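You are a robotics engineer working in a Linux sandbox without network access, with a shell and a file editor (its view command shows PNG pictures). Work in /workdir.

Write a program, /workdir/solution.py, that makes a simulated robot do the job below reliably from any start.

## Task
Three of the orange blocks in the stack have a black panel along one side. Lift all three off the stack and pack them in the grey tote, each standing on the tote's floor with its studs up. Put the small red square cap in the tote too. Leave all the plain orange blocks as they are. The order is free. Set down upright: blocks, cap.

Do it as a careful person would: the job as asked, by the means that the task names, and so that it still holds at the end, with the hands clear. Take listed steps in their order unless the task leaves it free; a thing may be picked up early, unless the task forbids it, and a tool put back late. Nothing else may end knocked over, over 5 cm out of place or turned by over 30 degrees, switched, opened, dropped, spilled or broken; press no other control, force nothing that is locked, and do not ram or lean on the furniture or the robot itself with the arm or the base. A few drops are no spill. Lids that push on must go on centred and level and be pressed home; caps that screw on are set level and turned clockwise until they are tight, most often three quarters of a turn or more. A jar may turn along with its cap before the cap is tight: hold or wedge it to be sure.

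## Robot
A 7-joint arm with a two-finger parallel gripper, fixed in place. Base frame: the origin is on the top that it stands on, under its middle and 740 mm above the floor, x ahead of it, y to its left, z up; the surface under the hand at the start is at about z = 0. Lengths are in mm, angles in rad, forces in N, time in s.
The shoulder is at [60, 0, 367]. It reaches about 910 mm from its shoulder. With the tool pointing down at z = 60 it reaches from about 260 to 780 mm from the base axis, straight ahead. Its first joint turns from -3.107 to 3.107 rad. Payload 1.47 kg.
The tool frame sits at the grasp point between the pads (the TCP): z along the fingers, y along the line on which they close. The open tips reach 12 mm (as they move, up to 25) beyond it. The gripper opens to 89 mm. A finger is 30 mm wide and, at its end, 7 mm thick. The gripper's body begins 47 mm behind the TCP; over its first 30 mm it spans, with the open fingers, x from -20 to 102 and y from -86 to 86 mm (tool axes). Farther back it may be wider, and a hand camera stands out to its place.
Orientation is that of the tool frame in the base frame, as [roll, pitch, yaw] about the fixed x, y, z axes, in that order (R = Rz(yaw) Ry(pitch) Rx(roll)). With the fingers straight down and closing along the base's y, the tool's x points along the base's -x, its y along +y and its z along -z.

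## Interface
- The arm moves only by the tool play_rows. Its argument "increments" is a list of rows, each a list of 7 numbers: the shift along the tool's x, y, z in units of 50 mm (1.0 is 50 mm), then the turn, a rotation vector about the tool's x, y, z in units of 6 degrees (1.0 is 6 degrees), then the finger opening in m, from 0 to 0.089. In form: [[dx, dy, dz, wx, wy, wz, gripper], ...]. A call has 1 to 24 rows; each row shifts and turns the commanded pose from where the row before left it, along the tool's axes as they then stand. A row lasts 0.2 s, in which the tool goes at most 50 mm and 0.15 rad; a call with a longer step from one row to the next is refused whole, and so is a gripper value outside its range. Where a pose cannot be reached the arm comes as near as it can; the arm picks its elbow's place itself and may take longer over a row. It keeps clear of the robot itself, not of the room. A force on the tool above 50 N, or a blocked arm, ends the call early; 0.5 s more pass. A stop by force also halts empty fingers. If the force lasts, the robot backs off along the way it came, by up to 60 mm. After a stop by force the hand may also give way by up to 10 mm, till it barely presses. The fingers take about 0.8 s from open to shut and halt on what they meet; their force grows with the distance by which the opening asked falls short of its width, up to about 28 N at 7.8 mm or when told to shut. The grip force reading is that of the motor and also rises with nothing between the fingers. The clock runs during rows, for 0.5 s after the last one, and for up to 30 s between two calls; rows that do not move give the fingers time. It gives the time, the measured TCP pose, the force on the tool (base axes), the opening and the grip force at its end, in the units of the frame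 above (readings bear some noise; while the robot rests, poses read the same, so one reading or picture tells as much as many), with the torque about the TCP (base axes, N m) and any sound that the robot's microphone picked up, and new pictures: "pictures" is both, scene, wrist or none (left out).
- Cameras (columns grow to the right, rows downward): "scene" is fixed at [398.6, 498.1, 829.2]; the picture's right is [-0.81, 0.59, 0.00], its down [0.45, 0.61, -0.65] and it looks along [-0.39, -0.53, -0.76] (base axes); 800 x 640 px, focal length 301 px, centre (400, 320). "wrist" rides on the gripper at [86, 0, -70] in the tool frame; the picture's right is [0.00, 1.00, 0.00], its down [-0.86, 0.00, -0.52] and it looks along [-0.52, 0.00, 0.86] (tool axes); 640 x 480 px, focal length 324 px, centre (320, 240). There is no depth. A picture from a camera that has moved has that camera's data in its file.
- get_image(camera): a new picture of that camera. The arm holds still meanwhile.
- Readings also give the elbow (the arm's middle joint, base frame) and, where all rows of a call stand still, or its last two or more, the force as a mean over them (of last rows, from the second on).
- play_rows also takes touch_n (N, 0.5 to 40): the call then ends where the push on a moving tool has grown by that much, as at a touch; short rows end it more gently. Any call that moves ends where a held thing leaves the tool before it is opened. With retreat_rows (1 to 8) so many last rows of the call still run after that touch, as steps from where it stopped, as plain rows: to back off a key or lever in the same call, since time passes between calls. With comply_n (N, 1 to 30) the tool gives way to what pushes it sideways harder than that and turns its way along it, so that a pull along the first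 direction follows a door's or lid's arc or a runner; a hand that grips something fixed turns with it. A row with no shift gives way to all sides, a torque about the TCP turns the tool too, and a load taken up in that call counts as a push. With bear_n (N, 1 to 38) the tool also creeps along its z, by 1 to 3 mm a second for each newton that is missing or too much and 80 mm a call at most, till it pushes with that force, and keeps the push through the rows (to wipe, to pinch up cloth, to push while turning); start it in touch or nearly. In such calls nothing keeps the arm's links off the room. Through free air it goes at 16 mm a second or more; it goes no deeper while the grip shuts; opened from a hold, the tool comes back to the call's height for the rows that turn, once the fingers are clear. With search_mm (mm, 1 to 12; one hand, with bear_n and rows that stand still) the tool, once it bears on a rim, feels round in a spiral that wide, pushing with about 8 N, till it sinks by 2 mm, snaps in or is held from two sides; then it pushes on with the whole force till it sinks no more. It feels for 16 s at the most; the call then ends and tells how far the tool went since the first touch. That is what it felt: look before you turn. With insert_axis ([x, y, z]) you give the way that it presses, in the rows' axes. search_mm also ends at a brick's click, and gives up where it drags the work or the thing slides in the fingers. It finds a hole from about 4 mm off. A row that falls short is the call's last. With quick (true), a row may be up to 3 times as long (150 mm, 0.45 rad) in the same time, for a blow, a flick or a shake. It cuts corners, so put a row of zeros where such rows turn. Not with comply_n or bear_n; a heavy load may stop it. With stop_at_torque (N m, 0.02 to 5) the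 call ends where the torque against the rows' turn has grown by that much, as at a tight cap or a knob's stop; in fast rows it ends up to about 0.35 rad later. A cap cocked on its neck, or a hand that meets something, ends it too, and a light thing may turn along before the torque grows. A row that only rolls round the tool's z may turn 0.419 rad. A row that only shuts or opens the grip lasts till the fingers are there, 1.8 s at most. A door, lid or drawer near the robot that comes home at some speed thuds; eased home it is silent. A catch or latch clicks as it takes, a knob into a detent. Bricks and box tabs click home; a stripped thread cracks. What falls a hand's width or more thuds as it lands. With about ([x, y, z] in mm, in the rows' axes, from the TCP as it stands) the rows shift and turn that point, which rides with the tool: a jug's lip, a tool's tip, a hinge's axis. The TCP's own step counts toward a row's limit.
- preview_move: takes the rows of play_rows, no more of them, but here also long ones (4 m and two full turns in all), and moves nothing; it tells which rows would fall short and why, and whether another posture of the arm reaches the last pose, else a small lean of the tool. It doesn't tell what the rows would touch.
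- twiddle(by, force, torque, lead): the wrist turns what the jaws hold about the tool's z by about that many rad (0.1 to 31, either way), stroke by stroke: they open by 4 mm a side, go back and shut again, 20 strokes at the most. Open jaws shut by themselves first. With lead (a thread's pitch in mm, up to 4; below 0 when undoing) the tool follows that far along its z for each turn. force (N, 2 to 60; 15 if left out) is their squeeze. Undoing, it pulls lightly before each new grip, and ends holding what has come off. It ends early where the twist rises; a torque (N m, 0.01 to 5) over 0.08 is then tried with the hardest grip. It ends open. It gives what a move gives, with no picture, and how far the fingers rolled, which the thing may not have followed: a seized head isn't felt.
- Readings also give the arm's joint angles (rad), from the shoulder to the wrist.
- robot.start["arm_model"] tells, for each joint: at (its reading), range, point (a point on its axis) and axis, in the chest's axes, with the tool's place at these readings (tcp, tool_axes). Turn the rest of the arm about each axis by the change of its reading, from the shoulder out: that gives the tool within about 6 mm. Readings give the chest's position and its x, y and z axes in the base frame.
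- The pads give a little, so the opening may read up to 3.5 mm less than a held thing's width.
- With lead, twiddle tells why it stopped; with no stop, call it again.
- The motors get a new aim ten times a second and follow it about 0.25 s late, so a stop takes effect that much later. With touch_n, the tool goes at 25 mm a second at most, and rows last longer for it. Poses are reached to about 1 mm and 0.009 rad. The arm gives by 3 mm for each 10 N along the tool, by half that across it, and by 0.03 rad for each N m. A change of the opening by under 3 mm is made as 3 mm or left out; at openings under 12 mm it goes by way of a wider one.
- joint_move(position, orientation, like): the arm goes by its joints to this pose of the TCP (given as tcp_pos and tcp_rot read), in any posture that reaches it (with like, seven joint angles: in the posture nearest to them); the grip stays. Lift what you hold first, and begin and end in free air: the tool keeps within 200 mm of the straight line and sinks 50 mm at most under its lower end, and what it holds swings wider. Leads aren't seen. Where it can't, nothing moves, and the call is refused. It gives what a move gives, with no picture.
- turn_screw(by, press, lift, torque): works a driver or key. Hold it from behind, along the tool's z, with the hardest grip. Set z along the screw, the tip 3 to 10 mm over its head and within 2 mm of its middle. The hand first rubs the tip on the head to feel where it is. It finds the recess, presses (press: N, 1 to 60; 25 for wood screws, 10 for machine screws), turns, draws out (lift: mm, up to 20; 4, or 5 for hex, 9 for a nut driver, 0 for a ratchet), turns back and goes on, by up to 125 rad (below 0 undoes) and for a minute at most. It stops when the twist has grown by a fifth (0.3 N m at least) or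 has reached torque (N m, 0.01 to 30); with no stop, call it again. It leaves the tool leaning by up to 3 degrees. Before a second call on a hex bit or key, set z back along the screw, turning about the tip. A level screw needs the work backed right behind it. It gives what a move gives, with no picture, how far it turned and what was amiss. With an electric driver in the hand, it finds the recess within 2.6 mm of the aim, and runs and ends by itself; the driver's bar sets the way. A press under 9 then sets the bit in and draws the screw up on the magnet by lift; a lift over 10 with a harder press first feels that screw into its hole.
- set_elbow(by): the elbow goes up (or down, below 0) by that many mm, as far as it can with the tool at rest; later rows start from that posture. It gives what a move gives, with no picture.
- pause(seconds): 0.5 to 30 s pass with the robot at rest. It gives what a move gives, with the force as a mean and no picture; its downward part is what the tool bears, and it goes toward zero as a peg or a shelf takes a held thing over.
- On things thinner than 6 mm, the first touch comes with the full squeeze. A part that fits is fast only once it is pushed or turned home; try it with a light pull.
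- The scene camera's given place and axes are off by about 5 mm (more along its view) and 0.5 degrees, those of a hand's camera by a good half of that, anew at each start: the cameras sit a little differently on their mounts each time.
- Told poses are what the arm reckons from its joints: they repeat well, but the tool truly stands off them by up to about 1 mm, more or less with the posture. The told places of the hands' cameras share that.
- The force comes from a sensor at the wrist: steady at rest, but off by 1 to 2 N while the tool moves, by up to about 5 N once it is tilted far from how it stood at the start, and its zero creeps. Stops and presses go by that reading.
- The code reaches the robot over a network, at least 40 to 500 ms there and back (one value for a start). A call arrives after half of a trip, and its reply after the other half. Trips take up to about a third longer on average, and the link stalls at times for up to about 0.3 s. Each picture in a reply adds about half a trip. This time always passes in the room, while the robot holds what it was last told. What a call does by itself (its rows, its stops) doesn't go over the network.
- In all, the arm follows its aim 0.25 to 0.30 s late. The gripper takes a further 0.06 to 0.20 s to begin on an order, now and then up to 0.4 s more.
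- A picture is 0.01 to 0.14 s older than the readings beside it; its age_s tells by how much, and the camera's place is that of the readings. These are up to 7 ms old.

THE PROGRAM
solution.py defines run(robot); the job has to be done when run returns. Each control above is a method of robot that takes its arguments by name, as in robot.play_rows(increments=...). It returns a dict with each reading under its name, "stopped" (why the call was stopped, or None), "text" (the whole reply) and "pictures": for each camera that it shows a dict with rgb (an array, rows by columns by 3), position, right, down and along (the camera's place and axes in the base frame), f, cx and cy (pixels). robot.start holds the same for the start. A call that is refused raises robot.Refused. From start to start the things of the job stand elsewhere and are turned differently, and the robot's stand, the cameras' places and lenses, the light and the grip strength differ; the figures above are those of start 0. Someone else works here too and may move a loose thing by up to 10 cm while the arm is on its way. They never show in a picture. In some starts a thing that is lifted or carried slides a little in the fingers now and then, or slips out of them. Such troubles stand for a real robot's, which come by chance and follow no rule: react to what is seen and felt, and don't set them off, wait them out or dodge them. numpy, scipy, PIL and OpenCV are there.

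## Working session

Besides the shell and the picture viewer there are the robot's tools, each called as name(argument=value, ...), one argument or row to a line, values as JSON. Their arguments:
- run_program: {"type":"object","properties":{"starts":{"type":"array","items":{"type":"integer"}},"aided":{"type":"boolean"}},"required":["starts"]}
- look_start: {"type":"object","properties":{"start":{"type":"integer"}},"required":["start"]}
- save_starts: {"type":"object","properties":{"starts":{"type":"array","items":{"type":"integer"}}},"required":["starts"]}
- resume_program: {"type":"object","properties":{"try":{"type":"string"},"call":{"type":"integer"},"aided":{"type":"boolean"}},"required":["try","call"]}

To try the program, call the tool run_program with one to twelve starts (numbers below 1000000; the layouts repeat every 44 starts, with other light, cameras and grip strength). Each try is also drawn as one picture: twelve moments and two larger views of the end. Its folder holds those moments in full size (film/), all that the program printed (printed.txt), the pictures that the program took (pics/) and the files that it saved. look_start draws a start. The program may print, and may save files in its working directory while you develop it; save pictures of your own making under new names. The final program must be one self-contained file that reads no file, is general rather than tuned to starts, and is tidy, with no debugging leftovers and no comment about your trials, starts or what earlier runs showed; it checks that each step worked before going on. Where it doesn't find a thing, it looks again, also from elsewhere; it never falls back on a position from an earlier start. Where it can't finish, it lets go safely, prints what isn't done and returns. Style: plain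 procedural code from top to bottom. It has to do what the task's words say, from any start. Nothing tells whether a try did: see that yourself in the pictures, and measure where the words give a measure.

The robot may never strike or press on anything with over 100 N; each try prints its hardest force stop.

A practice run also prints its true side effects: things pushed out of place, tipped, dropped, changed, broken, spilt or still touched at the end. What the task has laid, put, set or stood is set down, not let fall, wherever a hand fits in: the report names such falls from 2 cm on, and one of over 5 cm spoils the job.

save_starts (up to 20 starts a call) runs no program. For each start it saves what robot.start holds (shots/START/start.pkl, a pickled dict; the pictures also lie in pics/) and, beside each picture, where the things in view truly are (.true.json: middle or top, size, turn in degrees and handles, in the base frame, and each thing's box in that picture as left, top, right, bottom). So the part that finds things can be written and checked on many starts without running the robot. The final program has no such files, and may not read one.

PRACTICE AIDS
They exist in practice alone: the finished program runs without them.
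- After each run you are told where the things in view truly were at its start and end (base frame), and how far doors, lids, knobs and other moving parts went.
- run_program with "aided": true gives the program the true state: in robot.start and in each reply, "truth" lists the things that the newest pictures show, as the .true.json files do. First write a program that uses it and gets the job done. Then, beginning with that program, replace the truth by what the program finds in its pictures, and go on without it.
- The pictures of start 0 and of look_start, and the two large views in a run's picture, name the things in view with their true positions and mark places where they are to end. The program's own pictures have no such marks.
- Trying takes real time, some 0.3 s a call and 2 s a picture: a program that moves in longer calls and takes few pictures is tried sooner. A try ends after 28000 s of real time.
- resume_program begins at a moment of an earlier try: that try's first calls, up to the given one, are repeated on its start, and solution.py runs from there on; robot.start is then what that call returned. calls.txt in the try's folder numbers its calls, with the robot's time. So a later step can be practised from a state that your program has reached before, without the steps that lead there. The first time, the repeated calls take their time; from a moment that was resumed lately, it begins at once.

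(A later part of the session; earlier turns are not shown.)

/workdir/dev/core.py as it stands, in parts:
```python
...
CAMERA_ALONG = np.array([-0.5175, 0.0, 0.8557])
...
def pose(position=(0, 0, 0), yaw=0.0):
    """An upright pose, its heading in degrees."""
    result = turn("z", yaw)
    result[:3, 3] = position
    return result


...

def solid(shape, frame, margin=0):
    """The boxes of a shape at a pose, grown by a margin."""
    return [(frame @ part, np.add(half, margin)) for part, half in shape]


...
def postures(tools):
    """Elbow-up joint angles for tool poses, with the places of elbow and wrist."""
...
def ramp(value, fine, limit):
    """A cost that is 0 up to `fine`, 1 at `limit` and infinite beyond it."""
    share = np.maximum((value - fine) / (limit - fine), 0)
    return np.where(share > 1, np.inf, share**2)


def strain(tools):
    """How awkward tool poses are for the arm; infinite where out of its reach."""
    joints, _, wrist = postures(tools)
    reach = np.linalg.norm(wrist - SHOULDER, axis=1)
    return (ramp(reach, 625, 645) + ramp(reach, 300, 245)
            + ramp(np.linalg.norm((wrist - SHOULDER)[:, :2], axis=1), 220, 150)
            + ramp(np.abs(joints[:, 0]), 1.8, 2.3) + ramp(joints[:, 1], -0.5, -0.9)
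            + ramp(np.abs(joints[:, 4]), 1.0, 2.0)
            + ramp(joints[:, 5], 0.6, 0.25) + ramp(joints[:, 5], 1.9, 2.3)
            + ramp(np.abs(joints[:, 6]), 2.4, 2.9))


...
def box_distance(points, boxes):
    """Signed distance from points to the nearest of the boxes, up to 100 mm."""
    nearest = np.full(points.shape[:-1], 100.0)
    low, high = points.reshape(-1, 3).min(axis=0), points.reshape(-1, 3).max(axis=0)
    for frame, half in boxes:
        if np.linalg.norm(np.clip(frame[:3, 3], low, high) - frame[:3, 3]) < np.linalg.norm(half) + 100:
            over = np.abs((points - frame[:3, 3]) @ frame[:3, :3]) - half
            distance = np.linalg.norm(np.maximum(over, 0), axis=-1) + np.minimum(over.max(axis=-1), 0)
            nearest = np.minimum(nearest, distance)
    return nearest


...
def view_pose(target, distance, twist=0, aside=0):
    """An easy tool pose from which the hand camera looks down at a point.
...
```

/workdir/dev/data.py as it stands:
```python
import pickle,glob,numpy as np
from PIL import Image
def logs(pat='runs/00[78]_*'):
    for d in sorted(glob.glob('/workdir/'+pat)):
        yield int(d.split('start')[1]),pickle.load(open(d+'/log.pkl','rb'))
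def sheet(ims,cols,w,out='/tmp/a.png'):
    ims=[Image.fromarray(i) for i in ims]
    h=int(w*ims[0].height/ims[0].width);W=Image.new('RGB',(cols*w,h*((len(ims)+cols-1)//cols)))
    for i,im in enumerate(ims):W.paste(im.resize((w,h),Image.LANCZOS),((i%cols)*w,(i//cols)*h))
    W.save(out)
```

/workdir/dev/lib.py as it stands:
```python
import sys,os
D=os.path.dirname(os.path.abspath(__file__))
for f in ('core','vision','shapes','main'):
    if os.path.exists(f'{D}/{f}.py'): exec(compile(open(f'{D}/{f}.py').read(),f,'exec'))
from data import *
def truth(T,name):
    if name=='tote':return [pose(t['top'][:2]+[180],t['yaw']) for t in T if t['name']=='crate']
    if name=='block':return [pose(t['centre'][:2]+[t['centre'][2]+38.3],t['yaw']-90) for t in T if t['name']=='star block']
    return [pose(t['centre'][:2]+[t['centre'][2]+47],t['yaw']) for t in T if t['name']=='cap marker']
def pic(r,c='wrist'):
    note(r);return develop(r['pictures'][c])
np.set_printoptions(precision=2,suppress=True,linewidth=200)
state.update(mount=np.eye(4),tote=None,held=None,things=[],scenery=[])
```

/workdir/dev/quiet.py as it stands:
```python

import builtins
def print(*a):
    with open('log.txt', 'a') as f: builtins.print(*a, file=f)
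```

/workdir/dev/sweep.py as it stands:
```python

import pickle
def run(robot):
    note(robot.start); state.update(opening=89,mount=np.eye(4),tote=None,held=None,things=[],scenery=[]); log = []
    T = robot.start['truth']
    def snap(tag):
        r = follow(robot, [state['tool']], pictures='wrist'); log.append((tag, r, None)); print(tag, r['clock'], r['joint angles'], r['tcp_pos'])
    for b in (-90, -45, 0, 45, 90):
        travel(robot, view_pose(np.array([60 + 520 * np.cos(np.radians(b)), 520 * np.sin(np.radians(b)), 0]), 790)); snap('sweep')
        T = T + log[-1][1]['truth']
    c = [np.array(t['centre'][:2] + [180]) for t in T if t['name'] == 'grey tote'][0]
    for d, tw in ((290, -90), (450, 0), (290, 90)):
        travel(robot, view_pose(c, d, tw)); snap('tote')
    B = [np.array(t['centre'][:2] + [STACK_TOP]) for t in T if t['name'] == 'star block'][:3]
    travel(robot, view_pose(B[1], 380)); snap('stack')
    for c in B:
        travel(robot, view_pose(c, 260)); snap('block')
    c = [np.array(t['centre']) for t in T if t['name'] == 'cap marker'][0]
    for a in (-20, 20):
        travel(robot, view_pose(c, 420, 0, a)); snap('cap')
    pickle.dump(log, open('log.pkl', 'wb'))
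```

View /tmp/a.png

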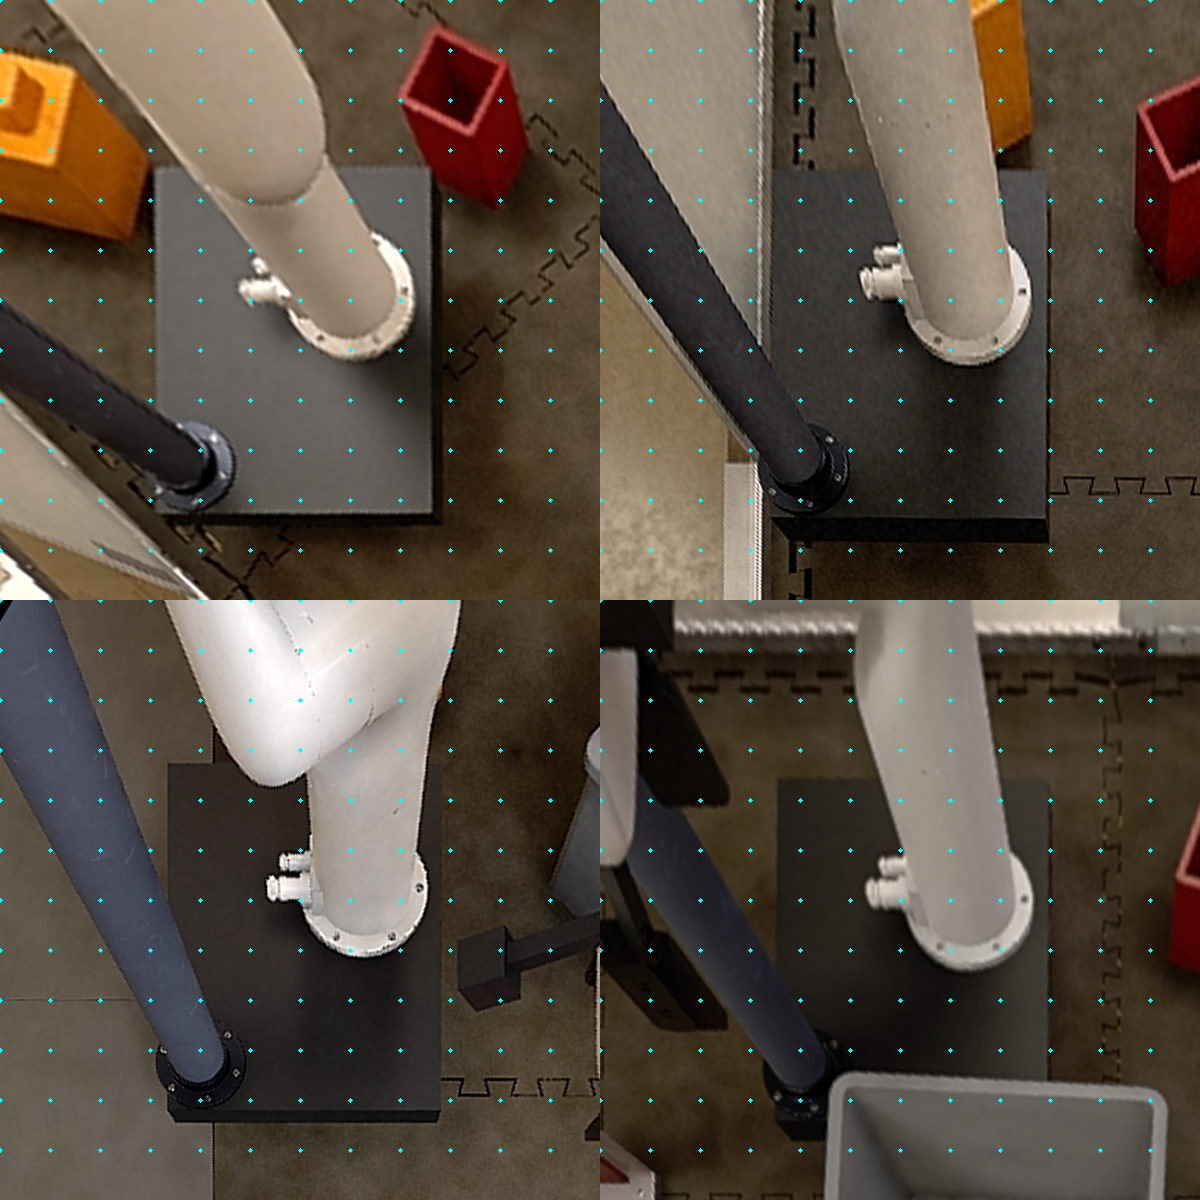

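run_program(
  starts=[0,2,9,11,16,20,24,29,31,49],
  aided=true,
)

```text
start 0: the program crashed; ended at 0 s after 0 calls; force stops 0; side effects: none; picture: runs/010_start0/film.png
truly, at the start (base frame, mm): star block middle [264.0, -735.0, 222.0], turned 42.0 degrees; crate top [551.0, -368.0, 4.0], turned -155.0 degrees; star block middle [126.0, -584.0, 222.0], turned 42.0 degrees; star block middle [50.0, -653.0, 222.0], turned 42.0 degrees; cap marker middle [158.0, -225.0, 47.0], turned -153.0 degrees; grey tote middle [551.0, -368.0, 90.0], turned -155.0 degrees
truly, at the end (base frame, mm): star block middle [264.0, -735.0, 222.0], turned 42.0 degrees; crate top [551.0, -368.0, 4.0], turned -155.0 degrees; star block middle [126.0, -584.0, 222.0], turned 42.0 degrees; star block middle [50.0, -653.0, 222.0], turned 42.0 degrees; cap marker middle [158.0, -225.0, 47.0], turned -153.0 degrees; grey tote middle [551.0, -368.0, 90.0], turned -155.0 degrees
Traceback (most recent call last):
  File "solution.py", line 397, in run
    travel(robot, view_pose(np.array([60 + 520 * np.cos(np.radians(b)), 520 * np.sin(np.radians(b)), 0]), 790)); snap('sweep')
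    ~~~~~~^^^^^^^^^^^^^^^^^^^^^^^^^^^^^^^^^^^^^^^^^^^^^^^^^^^^^^^^^^^^^^^^^^^^^^^^^^^^^^^^^^^^^^^^^^^^^^^^^^^^^
  File "solution.py", line 364, in travel
    arrived = swing(robot, raised(goal, TRAVEL_HEIGHT) if goal[2, 3] < TRAVEL_HEIGHT else goal)
                                                          ~~~~^^^^^^
TypeError: 'NoneType' object is not subscriptable

start 2: the program crashed; ended at 0 s after 0 calls; force stops 0; side effects: none; picture: runs/010_start2/film.png
truly, at the start (base frame, mm): star block middle [707.0, -333.0, 222.0], turned 87.0 degrees; crate top [347.0, 181.0, 4.0], turned -92.0 degrees; star block middle [502.0, -323.0, 222.0], turned 87.0 degrees; star block middle [498.0, -426.0, 222.0], turned 87.0 degrees; cap marker middle [284.0, -138.0, 47.0], turned -122.0 degrees; grey tote middle [347.0, 181.0, 90.0], turned -92.0 degrees
truly, at the end (base frame, mm): star block middle [707.0, -333.0, 222.0], turned 87.0 degrees; crate top [347.0, 181.0, 4.0], turned -92.0 degrees; star block middle [502.0, -323.0, 222.0], turned 87.0 degrees; star block middle [498.0, -426.0, 222.0], turned 87.0 degrees; cap marker middle [284.0, -138.0, 47.0], turned -122.0 degrees; grey tote middle [347.0, 181.0, 90.0], turned -92.0 degrees
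Traceback (most recent call last):
  File "solution.py", line 397, in run
    travel(robot, view_pose(np.array([60 + 520 * np.cos(np.radians(b)), 520 * np.sin(np.radians(b)), 0]), 790)); snap('sweep')
    ~~~~~~^^^^^^^^^^^^^^^^^^^^^^^^^^^^^^^^^^^^^^^^^^^^^^^^^^^^^^^^^^^^^^^^^^^^^^^^^^^^^^^^^^^^^^^^^^^^^^^^^^^^^
  File "solution.py", line 364, in travel
    arrived = swing(robot, raised(goal, TRAVEL_HEIGHT) if goal[2, 3] < TRAVEL_HEIGHT else goal)
                                                          ~~~~^^^^^^
TypeError: 'NoneType' object is not subscriptable

start 9: the program crashed; ended at 0 s after 0 calls; force stops 0; side effects: none; picture: runs/010_start9/film.png
truly, at the start (base frame, mm): star block middle [807.0, -333.0, 222.0], turned 87.0 degrees; crate top [668.0, 101.0, 4.0], turned -38.0 degrees; star block middle [602.0, -323.0, 222.0], turned 87.0 degrees; star block middle [598.0, -426.0, 222.0], turned 87.0 degrees; cap marker middle [277.0, -367.0, 47.0], turned -143.0 degrees; block middle [603.0, -323.0, 121.0], turned 87.0 degrees; block middle [598.0, -426.0, 121.0], turned 87.0 degrees; block middle [593.0, -529.0, 222.0], turned 87.0 degrees
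truly, at the end (base frame, mm): star block middle [807.0, -333.0, 222.0], turned 87.0 degrees; crate top [668.0, 101.0, 4.0], turned -38.0 degrees; star block middle [602.0, -323.0, 222.0], turned 87.0 degrees; star block middle [598.0, -426.0, 222.0], turned 87.0 degrees; cap marker middle [277.0, -367.0, 47.0], turned -143.0 degrees; block middle [603.0, -323.0, 121.0], turned 87.0 degrees; block middle [598.0, -426.0, 121.0], turned 87.0 degrees; block middle [593.0, -529.0, 222.0], turned 87.0 degrees
Traceback (most recent call last):
  File "solution.py", line 397, in run
    travel(robot, view_pose(np.array([60 + 520 * np.cos(np.radians(b)), 520 * np.sin(np.radians(b)), 0]), 790)); snap('sweep')
    ~~~~~~^^^^^^^^^^^^^^^^^^^^^^^^^^^^^^^^^^^^^^^^^^^^^^^^^^^^^^^^^^^^^^^^^^^^^^^^^^^^^^^^^^^^^^^^^^^^^^^^^^^^^
  File "solution.py", line 364, in travel
    arrived = swing(robot, raised(goal, TRAVEL_HEIGHT) if goal[2, 3] < TRAVEL_HEIGHT else goal)
                                                          ~~~~^^^^^^
TypeError: 'NoneType' object is not subscriptable

start 11: the program crashed; ended at 0 s after 0 calls; force stops 0; side effects: none; picture: runs/010_start11/film.png
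truly, at the start (base frame, mm): star block middle [806.0, -19.0, 222.0], turned 132.0 degrees; crate top [399.0, 242.0, 4.0], turned -158.0 degrees; star block middle [654.0, -156.0, 222.0], turned 132.0 degrees; star block middle [724.0, -232.0, 222.0], turned 132.0 degrees; cap marker middle [242.0, -320.0, 47.0], turned -100.0 degrees; block middle [654.0, -156.0, 121.0], turned 132.0 degrees; grey tote middle [399.0, 242.0, 90.0], turned -158.0 degrees
truly, at the end (base frame, mm): star block middle [806.0, -19.0, 222.0], turned 132.0 degrees; crate top [399.0, 242.0, 4.0], turned -158.0 degrees; star block middle [654.0, -156.0, 222.0], turned 132.0 degrees; star block middle [724.0, -232.0, 222.0], turned 132.0 degrees; cap marker middle [242.0, -320.0, 47.0], turned -100.0 degrees; block middle [654.0, -156.0, 121.0], turned 132.0 degrees; grey tote middle [399.0, 242.0, 90.0], turned -158.0 degrees
Traceback (most recent call last):
  File "solution.py", line 397, in run
    travel(robot, view_pose(np.array([60 + 520 * np.cos(np.radians(b)), 520 * np.sin(np.radians(b)), 0]), 790)); snap('sweep')
    ~~~~~~^^^^^^^^^^^^^^^^^^^^^^^^^^^^^^^^^^^^^^^^^^^^^^^^^^^^^^^^^^^^^^^^^^^^^^^^^^^^^^^^^^^^^^^^^^^^^^^^^^^^^
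  File "solution.py", line 364, in travel
    arrived = swing(robot, raised(goal, TRAVEL_HEIGHT) if goal[2, 3] < TRAVEL_HEIGHT else goal)
                                                          ~~~~^^^^^^
TypeError: 'NoneType' object is not subscriptable

start 16: the program crashed; ended at 0 s after 0 calls; force stops 0; side effects: none; picture: runs/010_start16/film.png
truly, at the start (base frame, mm): star block middle [707.0, -333.0, 222.0], turned 87.0 degrees; crate top [389.0, 213.0, 4.0], turned 23.0 degrees; star block middle [502.0, -323.0, 222.0], turned 87.0 degrees; star block middle [498.0, -426.0, 222.0], turned 87.0 degrees; cap marker middle [276.0, -127.0, 47.0], turned 93.0 degrees; block middle [503.0, -323.0, 121.0], turned 87.0 degrees; block middle [498.0, -426.0, 121.0], turned 87.0 degrees; block middle [493.0, -529.0, 222.0], turned 87.0 degrees; block middle [703.0, -436.0, 222.0], turned 87.0 degrees; block middle [707.0, -332.0, 121.0], turned 87.0 degrees
truly, at the end (base frame, mm): star block middle [707.0, -333.0, 222.0], turned 87.0 degrees; crate top [389.0, 213.0, 4.0], turned 23.0 degrees; star block middle [502.0, -323.0, 222.0], turned 87.0 degrees; star block middle [498.0, -426.0, 222.0], turned 87.0 degrees; cap marker middle [276.0, -127.0, 47.0], turned 93.0 degrees; block middle [503.0, -323.0, 121.0], turned 87.0 degrees; block middle [498.0, -426.0, 121.0], turned 87.0 degrees; block middle [493.0, -529.0, 222.0], turned 87.0 degrees; block middle [703.0, -436.0, 222.0], turned 87.0 degrees; block middle [707.0, -332.0, 121.0], turned 87.0 degrees
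Traceback (most recent call last):
  File "solution.py", line 397, in run
    travel(robot, view_pose(np.array([60 + 520 * np.cos(np.radians(b)), 520 * np.sin(np.radians(b)), 0]), 790)); snap('sweep')
    ~~~~~~^^^^^^^^^^^^^^^^^^^^^^^^^^^^^^^^^^^^^^^^^^^^^^^^^^^^^^^^^^^^^^^^^^^^^^^^^^^^^^^^^^^^^^^^^^^^^^^^^^^^^
  File "solution.py", line 364, in travel
    arrived = swing(robot, raised(goal, TRAVEL_HEIGHT) if goal[2, 3] < TRAVEL_HEIGHT else goal)
                                                          ~~~~^^^^^^
TypeError: 'NoneType' object is not subscriptable

start 20: the program crashed; ended at 0 s after 0 calls; force stops 0; side effects: none; picture: runs/010_start20/film.png
truly, at the start (base frame, mm): star block middle [144.0, 533.0, 222.0], turned -93.0 degrees; crate top [484.0, 70.0, 4.0], turned 140.0 degrees; star block middle [348.0, 523.0, 222.0], turned -93.0 degrees; star block middle [353.0, 626.0, 222.0], turned -93.0 degrees; cap marker middle [670.0, 420.0, 47.0], turned -130.0 degrees; grey tote middle [484.0, 70.0, 90.0], turned 140.0 degrees
truly, at the end (base frame, mm): star block middle [144.0, 533.0, 222.0], turned -93.0 degrees; crate top [484.0, 70.0, 4.0], turned 140.0 degrees; star block middle [348.0, 523.0, 222.0], turned -93.0 degrees; star block middle [353.0, 626.0, 222.0], turned -93.0 degrees; cap marker middle [670.0, 420.0, 47.0], turned -130.0 degrees; grey tote middle [484.0, 70.0, 90.0], turned 140.0 degrees
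Traceback (most recent call last):
  File "solution.py", line 397, in run
    travel(robot, view_pose(np.array([60 + 520 * np.cos(np.radians(b)), 520 * np.sin(np.radians(b)), 0]), 790)); snap('sweep')
    ~~~~~~^^^^^^^^^^^^^^^^^^^^^^^^^^^^^^^^^^^^^^^^^^^^^^^^^^^^^^^^^^^^^^^^^^^^^^^^^^^^^^^^^^^^^^^^^^^^^^^^^^^^^
  File "solution.py", line 364, in travel
    arrived = swing(robot, raised(goal, TRAVEL_HEIGHT) if goal[2, 3] < TRAVEL_HEIGHT else goal)
                                                          ~~~~^^^^^^
TypeError: 'NoneType' object is not subscriptable

start 24: the program crashed; ended at 0 s after 0 calls; force stops 0; side effects: none; picture: runs/010_start24/film.png
truly, at the start (base frame, mm): star block middle [807.0, -333.0, 222.0], turned 87.0 degrees; crate top [703.0, 148.0, 4.0], turned 88.0 degrees; star block middle [602.0, -323.0, 222.0], turned 87.0 degrees; star block middle [598.0, -426.0, 222.0], turned 87.0 degrees; cap marker middle [217.0, -414.0, 47.0], turned -60.0 degrees
truly, at the end (base frame, mm): star block middle [807.0, -333.0, 222.0], turned 87.0 degrees; crate top [703.0, 148.0, 4.0], turned 88.0 degrees; star block middle [602.0, -323.0, 222.0], turned 87.0 degrees; star block middle [598.0, -426.0, 222.0], turned 87.0 degrees; cap marker middle [217.0, -414.0, 47.0], turned -60.0 degrees
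Traceback (most recent call last):
  File "solution.py", line 397, in run
    travel(robot, view_pose(np.array([60 + 520 * np.cos(np.radians(b)), 520 * np.sin(np.radians(b)), 0]), 790)); snap('sweep')
    ~~~~~~^^^^^^^^^^^^^^^^^^^^^^^^^^^^^^^^^^^^^^^^^^^^^^^^^^^^^^^^^^^^^^^^^^^^^^^^^^^^^^^^^^^^^^^^^^^^^^^^^^^^^
  File "solution.py", line 364, in travel
    arrived = swing(robot, raised(goal, TRAVEL_HEIGHT) if goal[2, 3] < TRAVEL_HEIGHT else goal)
                                                          ~~~~^^^^^^
TypeError: 'NoneType' object is not subscriptable

start 29: the program crashed; ended at 0 s after 0 calls; force stops 0; side effects: none; picture: runs/010_start29/film.png
truly, at the start (base frame, mm): star block middle [144.0, 583.0, 222.0], turned -93.0 degrees; crate top [495.0, -10.0, 4.0], turned -59.0 degrees; star block middle [348.0, 573.0, 222.0], turned -93.0 degrees; star block middle [353.0, 676.0, 222.0], turned -93.0 degrees; cap marker middle [696.0, 330.0, 47.0], turned -125.0 degrees; block middle [147.0, 686.0, 222.0], turned -93.0 degrees; block middle [143.0, 583.0, 121.0], turned -93.0 degrees; block middle [152.0, 789.0, 222.0], turned -93.0 degrees; block middle [348.0, 573.0, 121.0], turned -93.0 degrees; block middle [357.0, 779.0, 222.0], turned -93.0 degrees; block middle [158.0, 892.0, 222.0], turned -93.0 degrees
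truly, at the end (base frame, mm): star block middle [144.0, 583.0, 222.0], turned -93.0 degrees; crate top [495.0, -10.0, 4.0], turned -59.0 degrees; star block middle [348.0, 573.0, 222.0], turned -93.0 degrees; star block middle [353.0, 676.0, 222.0], turned -93.0 degrees; cap marker middle [696.0, 330.0, 47.0], turned -125.0 degrees; block middle [147.0, 686.0, 222.0], turned -93.0 degrees; block middle [143.0, 583.0, 121.0], turned -93.0 degrees; block middle [152.0, 789.0, 222.0], turned -93.0 degrees; block middle [348.0, 573.0, 121.0], turned -93.0 degrees; block middle [357.0, 779.0, 222.0], turned -93.0 degrees; block middle [158.0, 892.0, 222.0], turned -93.0 degrees
Traceback (most recent call last):
  File "solution.py", line 397, in run
    travel(robot, view_pose(np.array([60 + 520 * np.cos(np.radians(b)), 520 * np.sin(np.radians(b)), 0]), 790)); snap('sweep')
    ~~~~~~^^^^^^^^^^^^^^^^^^^^^^^^^^^^^^^^^^^^^^^^^^^^^^^^^^^^^^^^^^^^^^^^^^^^^^^^^^^^^^^^^^^^^^^^^^^^^^^^^^^^^
  File "solution.py", line 364, in travel
    arrived = swing(robot, raised(goal, TRAVEL_HEIGHT) if goal[2, 3] < TRAVEL_HEIGHT else goal)
                                                          ~~~~^^^^^^
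TypeError: 'NoneType' object is not subscriptable

start 31: the program crashed; ended at 0 s after 0 calls; force stops 0; side effects: none; picture: runs/010_start31/film.png
truly, at the start (base frame, mm): star block middle [144.0, 583.0, 222.0], turned -93.0 degrees; star block middle [348.0, 573.0, 222.0], turned -93.0 degrees; star block middle [353.0, 676.0, 222.0], turned -93.0 degrees; cap marker middle [758.0, 266.0, 47.0], turned -179.0 degrees; block middle [143.0, 583.0, 121.0], turned -93.0 degrees; block middle [348.0, 573.0, 121.0], turned -93.0 degrees; block middle [147.0, 686.0, 222.0], turned -93.0 degrees
truly, at the end (base frame, mm): star block middle [144.0, 583.0, 222.0], turned -93.0 degrees; star block middle [348.0, 573.0, 222.0], turned -93.0 degrees; star block middle [353.0, 676.0, 222.0], turned -93.0 degrees; cap marker middle [758.0, 266.0, 47.0], turned -179.0 degrees; block middle [143.0, 583.0, 121.0], turned -93.0 degrees; block middle [348.0, 573.0, 121.0], turned -93.0 degrees; block middle [147.0, 686.0, 222.0], turned -93.0 degrees
Traceback (most recent call last):
  File "solution.py", line 397, in run
    travel(robot, view_pose(np.array([60 + 520 * np.cos(np.radians(b)), 520 * np.sin(np.radians(b)), 0]), 790)); snap('sweep')
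    ~~~~~~^^^^^^^^^^^^^^^^^^^^^^^^^^^^^^^^^^^^^^^^^^^^^^^^^^^^^^^^^^^^^^^^^^^^^^^^^^^^^^^^^^^^^^^^^^^^^^^^^^^^^
  File "solution.py", line 364, in travel
    arrived = swing(robot, raised(goal, TRAVEL_HEIGHT) if goal[2, 3] < TRAVEL_HEIGHT else goal)
                                                          ~~~~^^^^^^
TypeError: 'NoneType' object is not subscriptable

start 49: the program crashed; ended at 0 s after 0 calls; force stops 0; side effects: none; picture: runs/010_start49/film.png
truly, at the start (base frame, mm): star block middle [807.0, -333.0, 222.0], turned 87.0 degrees; crate top [503.0, 358.0, 4.0], turned -77.0 degrees; star block middle [602.0, -323.0, 222.0], turned 87.0 degrees; star block middle [598.0, -426.0, 222.0], turned 87.0 degrees; cap marker middle [278.0, -35.0, 47.0], turned -59.0 degrees
truly, at the end (base frame, mm): star block middle [807.0, -333.0, 222.0], turned 87.0 degrees; crate top [503.0, 358.0, 4.0], turned -77.0 degrees; star block middle [602.0, -323.0, 222.0], turned 87.0 degrees; star block middle [598.0, -426.0, 222.0], turned 87.0 degrees; cap marker middle [278.0, -35.0, 47.0], turned -59.0 degrees
Traceback (most recent call last):
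  File "solution.py", line 397, in run
    travel(robot, view_pose(np.array([60 + 520 * np.cos(np.radians(b)), 520 * np.sin(np.radians(b)), 0]), 790)); snap('sweep')
    ~~~~~~^^^^^^^^^^^^^^^^^^^^^^^^^^^^^^^^^^^^^^^^^^^^^^^^^^^^^^^^^^^^^^^^^^^^^^^^^^^^^^^^^^^^^^^^^^^^^^^^^^^^^
  File "solution.py", line 364, in travel
    arrived = swing(robot, raised(goal, TRAVEL_HEIGHT) if goal[2, 3] < TRAVEL_HEIGHT else goal)
                                                          ~~~~^^^^^^
TypeError: 'NoneType' object is not subscriptable
```

```bash
cd /workdir/dev; rm -rf ../runs/010_*; sed -i 's/up to 100 mm\./up to 150 mm./; s/\[:-1\], 100.0)/[:-1], 150.0)/; s/norm(half) + 100/norm(half) + 150/' core.py
python3 - <<'E'
s=open('core.py').read()
s=s.replace('''

def solid(''','''STAND_SHAPE = [(pose((2, 40, 50)), (140, 175, 50)), (pose((-100, 170, 600)), (30, 30, 600)),
               (pose((60, 0, 250)), (65, 65, 180))]


def solid(''')
s=s.replace("+ ramp(np.abs(joints[:, 0]), 1.8, 2.3) + ramp","+ ramp(joints[:, 0], 1.75, 1.95) + ramp(joints[:, 0], -1.9, -2.3) + ramp")
open('core.py','w').write(s)
E
python3 -c "
from lib import *
import time;t=time.time()
for c,d,tw in (((580,0,0),790,0),((703,148,180),290,90),((703,148,180),290,-90),((807,-333,260),260,0),((347,181,180),290,90),((158,-225,47),420,0)):
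    v=view_pose(np.array(c,float),d,tw);print(v[:3,3],v[:3,:3]@CAMERA_ALONG,v[:3,1],postures(v[None])[0])
print(time.time()-t)"; cat core.py quiet.py sweep.py > ../solution.py
```

```text
[542.65   0.   685.61] [-0. -0. -1.] [ 0. -1.  0.] [[ 0.   -0.19 -0.    1.4  -0.    1.39  0.  ]]
[679.97 104.36 362.78] [ 0.17  0.04 -0.98] [0.96 0.22 0.17] [[-0.03  0.51  0.    1.35  0.59  1.32 -2.04]]
[663.21 177.18 362.78] [ 0.17  0.04 -0.98] [-0.96 -0.22 -0.17] [[ 0.48  0.51  0.    1.35 -0.59  1.32  2.04]]
[ 772.88 -317.79  415.6 ] [-0.  0. -1.] [-0.41 -0.91  0.  ] [[-0.42  0.76  0.    0.91 -0.    0.93 -0.  ]]
[366.93 149.4  365.6 ] [ 0. -0. -1.] [0.85 0.53 0.  ] [[ 0.12 -0.31 -0.    2.29  0.49  1.44 -2.15]]
[ 187.09 -291.78  356.35] [-0.14  0.31 -0.94] [-0.92 -0.4   0.  ] [[-1.16 -0.72 -0.    2.62 -0.    1.04  0.  ]]
0.05260014533996582
```

run_program(
  starts=[0,9,11,16,20,24,31,49],
  aided=true,
)

```text
start 0: the program ran to its end; ended at 71 s after 35 calls; force stops 0; side effects: none; picture: runs/011_start0/film.png
truly, at the start (base frame, mm): star block middle [264.0, -735.0, 222.0], turned 42.0 degrees; crate top [551.0, -368.0, 4.0], turned -155.0 degrees; star block middle [126.0, -584.0, 222.0], turned 42.0 degrees; star block middle [50.0, -653.0, 222.0], turned 42.0 degrees; cap marker middle [158.0, -225.0, 47.0], turned -153.0 degrees; grey tote middle [551.0, -368.0, 90.0], turned -155.0 degrees
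truly, at the end (base frame, mm): star block middle [264.0, -735.0, 222.0], turned 42.0 degrees; star block middle [126.0, -584.0, 222.0], turned 42.0 degrees; star block middle [50.0, -653.0, 222.0], turned 42.0 degrees; cap marker middle [158.0, -225.0, 47.0], turned -153.0 degrees; block middle [127.0, -584.0, 121.0], turned 42.0 degrees; block middle [50.0, -653.0, 121.0], turned 42.0 degrees; block middle [-26.0, -723.0, 222.0], turned 42.0 degrees

start 9: the program crashed; ended at 20 s after 10 calls; force stops 0; side effects: none; picture: runs/011_start9/film.png
truly, at the start (base frame, mm): star block middle [807.0, -333.0, 222.0], turned 87.0 degrees; crate top [668.0, 101.0, 4.0], turned -38.0 degrees; star block middle [602.0, -323.0, 222.0], turned 87.0 degrees; star block middle [598.0, -426.0, 222.0], turned 87.0 degrees; cap marker middle [277.0, -367.0, 47.0], turned -143.0 degrees; block middle [603.0, -323.0, 121.0], turned 87.0 degrees; block middle [598.0, -426.0, 121.0], turned 87.0 degrees; block middle [593.0, -529.0, 222.0], turned 87.0 degrees
truly, at the end (base frame, mm): star block middle [807.0, -333.0, 222.0], turned 87.0 degrees; crate top [668.0, 101.0, 4.0], turned -38.0 degrees; star block middle [602.0, -323.0, 222.0], turned 87.0 degrees; star block middle [598.0, -426.0, 222.0], turned 87.0 degrees; cap marker middle [277.0, -367.0, 47.0], turned -143.0 degrees
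Traceback (most recent call last):
  File "solution.py", line 401, in run
    c = [np.array(t['centre'][:2] + [180]) for t in T if t['name'] == 'grey tote'][0]
        ~~~~~~~~~~~~~~~~~~~~~~~~~~~~~~~~~~~~~~~~~~~~~~~~~~~~~~~~~~~~~~~~~~~~~~~~~~^^^
IndexError: list index out of range

start 11: the program ran to its end; ended at 65 s after 35 calls; force stops 0; side effects: none; picture: runs/011_start11/film.png
truly, at the start (base frame, mm): star block middle [806.0, -19.0, 222.0], turned 132.0 degrees; crate top [399.0, 242.0, 4.0], turned -158.0 degrees; star block middle [654.0, -156.0, 222.0], turned 132.0 degrees; star block middle [724.0, -232.0, 222.0], turned 132.0 degrees; cap marker middle [242.0, -320.0, 47.0], turned -100.0 degrees; block middle [654.0, -156.0, 121.0], turned 132.0 degrees; grey tote middle [399.0, 242.0, 90.0], turned -158.0 degrees
truly, at the end (base frame, mm): star block middle [806.0, -19.0, 222.0], turned 132.0 degrees; crate top [399.0, 242.0, 4.0], turned -158.0 degrees; star block middle [654.0, -156.0, 222.0], turned 132.0 degrees; star block middle [724.0, -232.0, 222.0], turned 132.0 degrees; cap marker middle [242.0, -320.0, 47.0], turned -100.0 degrees; block middle [274.0, -609.0, 64.0], turned -167.0 degrees

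start 16: the program crashed; ended at 23 s after 10 calls; force stops 0; side effects: none; picture: runs/011_start16/film.png
truly, at the start (base frame, mm): star block middle [707.0, -333.0, 222.0], turned 87.0 degrees; crate top [389.0, 213.0, 4.0], turned 23.0 degrees; star block middle [502.0, -323.0, 222.0], turned 87.0 degrees; star block middle [498.0, -426.0, 222.0], turned 87.0 degrees; cap marker middle [276.0, -127.0, 47.0], turned 93.0 degrees; block middle [503.0, -323.0, 121.0], turned 87.0 degrees; block middle [498.0, -426.0, 121.0], turned 87.0 degrees; block middle [493.0, -529.0, 222.0], turned 87.0 degrees; block middle [703.0, -436.0, 222.0], turned 87.0 degrees; block middle [707.0, -332.0, 121.0], turned 87.0 degrees
truly, at the end (base frame, mm): star block middle [707.0, -333.0, 222.0], turned 87.0 degrees; crate top [389.0, 213.0, 4.0], turned 23.0 degrees; star block middle [502.0, -323.0, 222.0], turned 87.0 degrees; star block middle [498.0, -426.0, 222.0], turned 87.0 degrees; cap marker middle [276.0, -127.0, 47.0], turned 93.0 degrees
Traceback (most recent call last):
  File "solution.py", line 401, in run
    c = [np.array(t['centre'][:2] + [180]) for t in T if t['name'] == 'grey tote'][0]
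        ~~~~~~~~~~~~~~~~~~~~~~~~~~~~~~~~~~~~~~~~~~~~~~~~~~~~~~~~~~~~~~~~~~~~~~~~~~^^^
IndexError: list index out of range

start 20: the program ran to its end; ended at 56 s after 35 calls; force stops 0; side effects: none; picture: runs/011_start20/film.png
truly, at the start (base frame, mm): star block middle [144.0, 533.0, 222.0], turned -93.0 degrees; crate top [484.0, 70.0, 4.0], turned 140.0 degrees; star block middle [348.0, 523.0, 222.0], turned -93.0 degrees; star block middle [353.0, 626.0, 222.0], turned -93.0 degrees; cap marker middle [670.0, 420.0, 47.0], turned -130.0 degrees; grey tote middle [484.0, 70.0, 90.0], turned 140.0 degrees
truly, at the end (base frame, mm): star block middle [144.0, 533.0, 222.0], turned -93.0 degrees; crate top [484.0, 70.0, 4.0], turned 140.0 degrees; star block middle [348.0, 523.0, 222.0], turned -93.0 degrees; star block middle [353.0, 626.0, 222.0], turned -93.0 degrees; cap marker middle [670.0, 420.0, 47.0], turned -130.0 degrees; grey tote middle [484.0, 70.0, 90.0], turned 140.0 degrees

start 24: the program crashed; ended at 21 s after 10 calls; force stops 0; side effects: none; picture: runs/011_start24/film.png
truly, at the start (base frame, mm): star block middle [807.0, -333.0, 222.0], turned 87.0 degrees; crate top [703.0, 148.0, 4.0], turned 88.0 degrees; star block middle [602.0, -323.0, 222.0], turned 87.0 degrees; star block middle [598.0, -426.0, 222.0], turned 87.0 degrees; cap marker middle [217.0, -414.0, 47.0], turned -60.0 degrees
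truly, at the end (base frame, mm): star block middle [807.0, -333.0, 222.0], turned 87.0 degrees; crate top [703.0, 148.0, 4.0], turned 88.0 degrees; star block middle [602.0, -323.0, 222.0], turned 87.0 degrees; star block middle [598.0, -426.0, 222.0], turned 87.0 degrees; cap marker middle [217.0, -414.0, 47.0], turned -60.0 degrees
Traceback (most recent call last):
  File "solution.py", line 401, in run
    c = [np.array(t['centre'][:2] + [180]) for t in T if t['name'] == 'grey tote'][0]
        ~~~~~~~~~~~~~~~~~~~~~~~~~~~~~~~~~~~~~~~~~~~~~~~~~~~~~~~~~~~~~~~~~~~~~~~~~~^^^
IndexError: list index out of range

start 31: the program crashed; ended at 22 s after 10 calls; force stops 0; side effects: none; picture: runs/011_start31/film.png
truly, at the start (base frame, mm): star block middle [144.0, 583.0, 222.0], turned -93.0 degrees; star block middle [348.0, 573.0, 222.0], turned -93.0 degrees; star block middle [353.0, 676.0, 222.0], turned -93.0 degrees; cap marker middle [758.0, 266.0, 47.0], turned -179.0 degrees; block middle [143.0, 583.0, 121.0], turned -93.0 degrees; block middle [348.0, 573.0, 121.0], turned -93.0 degrees; block middle [147.0, 686.0, 222.0], turned -93.0 degrees
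truly, at the end (base frame, mm): star block middle [144.0, 583.0, 222.0], turned -93.0 degrees; star block middle [348.0, 573.0, 222.0], turned -93.0 degrees; star block middle [353.0, 676.0, 222.0], turned -93.0 degrees; cap marker middle [758.0, 266.0, 47.0], turned -179.0 degrees
Traceback (most recent call last):
  File "solution.py", line 401, in run
    c = [np.array(t['centre'][:2] + [180]) for t in T if t['name'] == 'grey tote'][0]
        ~~~~~~~~~~~~~~~~~~~~~~~~~~~~~~~~~~~~~~~~~~~~~~~~~~~~~~~~~~~~~~~~~~~~~~~~~~^^^
IndexError: list index out of range

start 49: the program crashed; ended at 21 s after 10 calls; force stops 0; side effects: none; picture: runs/011_start49/film.png
truly, at the start (base frame, mm): star block middle [807.0, -333.0, 222.0], turned 87.0 degrees; crate top [503.0, 358.0, 4.0], turned -77.0 degrees; star block middle [602.0, -323.0, 222.0], turned 87.0 degrees; star block middle [598.0, -426.0, 222.0], turned 87.0 degrees; cap marker middle [278.0, -35.0, 47.0], turned -59.0 degrees
truly, at the end (base frame, mm): star block middle [807.0, -333.0, 222.0], turned 87.0 degrees; crate top [503.0, 358.0, 4.0], turned -77.0 degrees; star block middle [602.0, -323.0, 222.0], turned 87.0 degrees; star block middle [598.0, -426.0, 222.0], turned 87.0 degrees; cap marker middle [278.0, -35.0, 47.0], turned -59.0 degrees
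Traceback (most recent call last):
  File "solution.py", line 401, in run
    c = [np.array(t['centre'][:2] + [180]) for t in T if t['name'] == 'grey tote'][0]
        ~~~~~~~~~~~~~~~~~~~~~~~~~~~~~~~~~~~~~~~~~~~~~~~~~~~~~~~~~~~~~~~~~~~~~~~~~~^^^
IndexError: list index out of range
```

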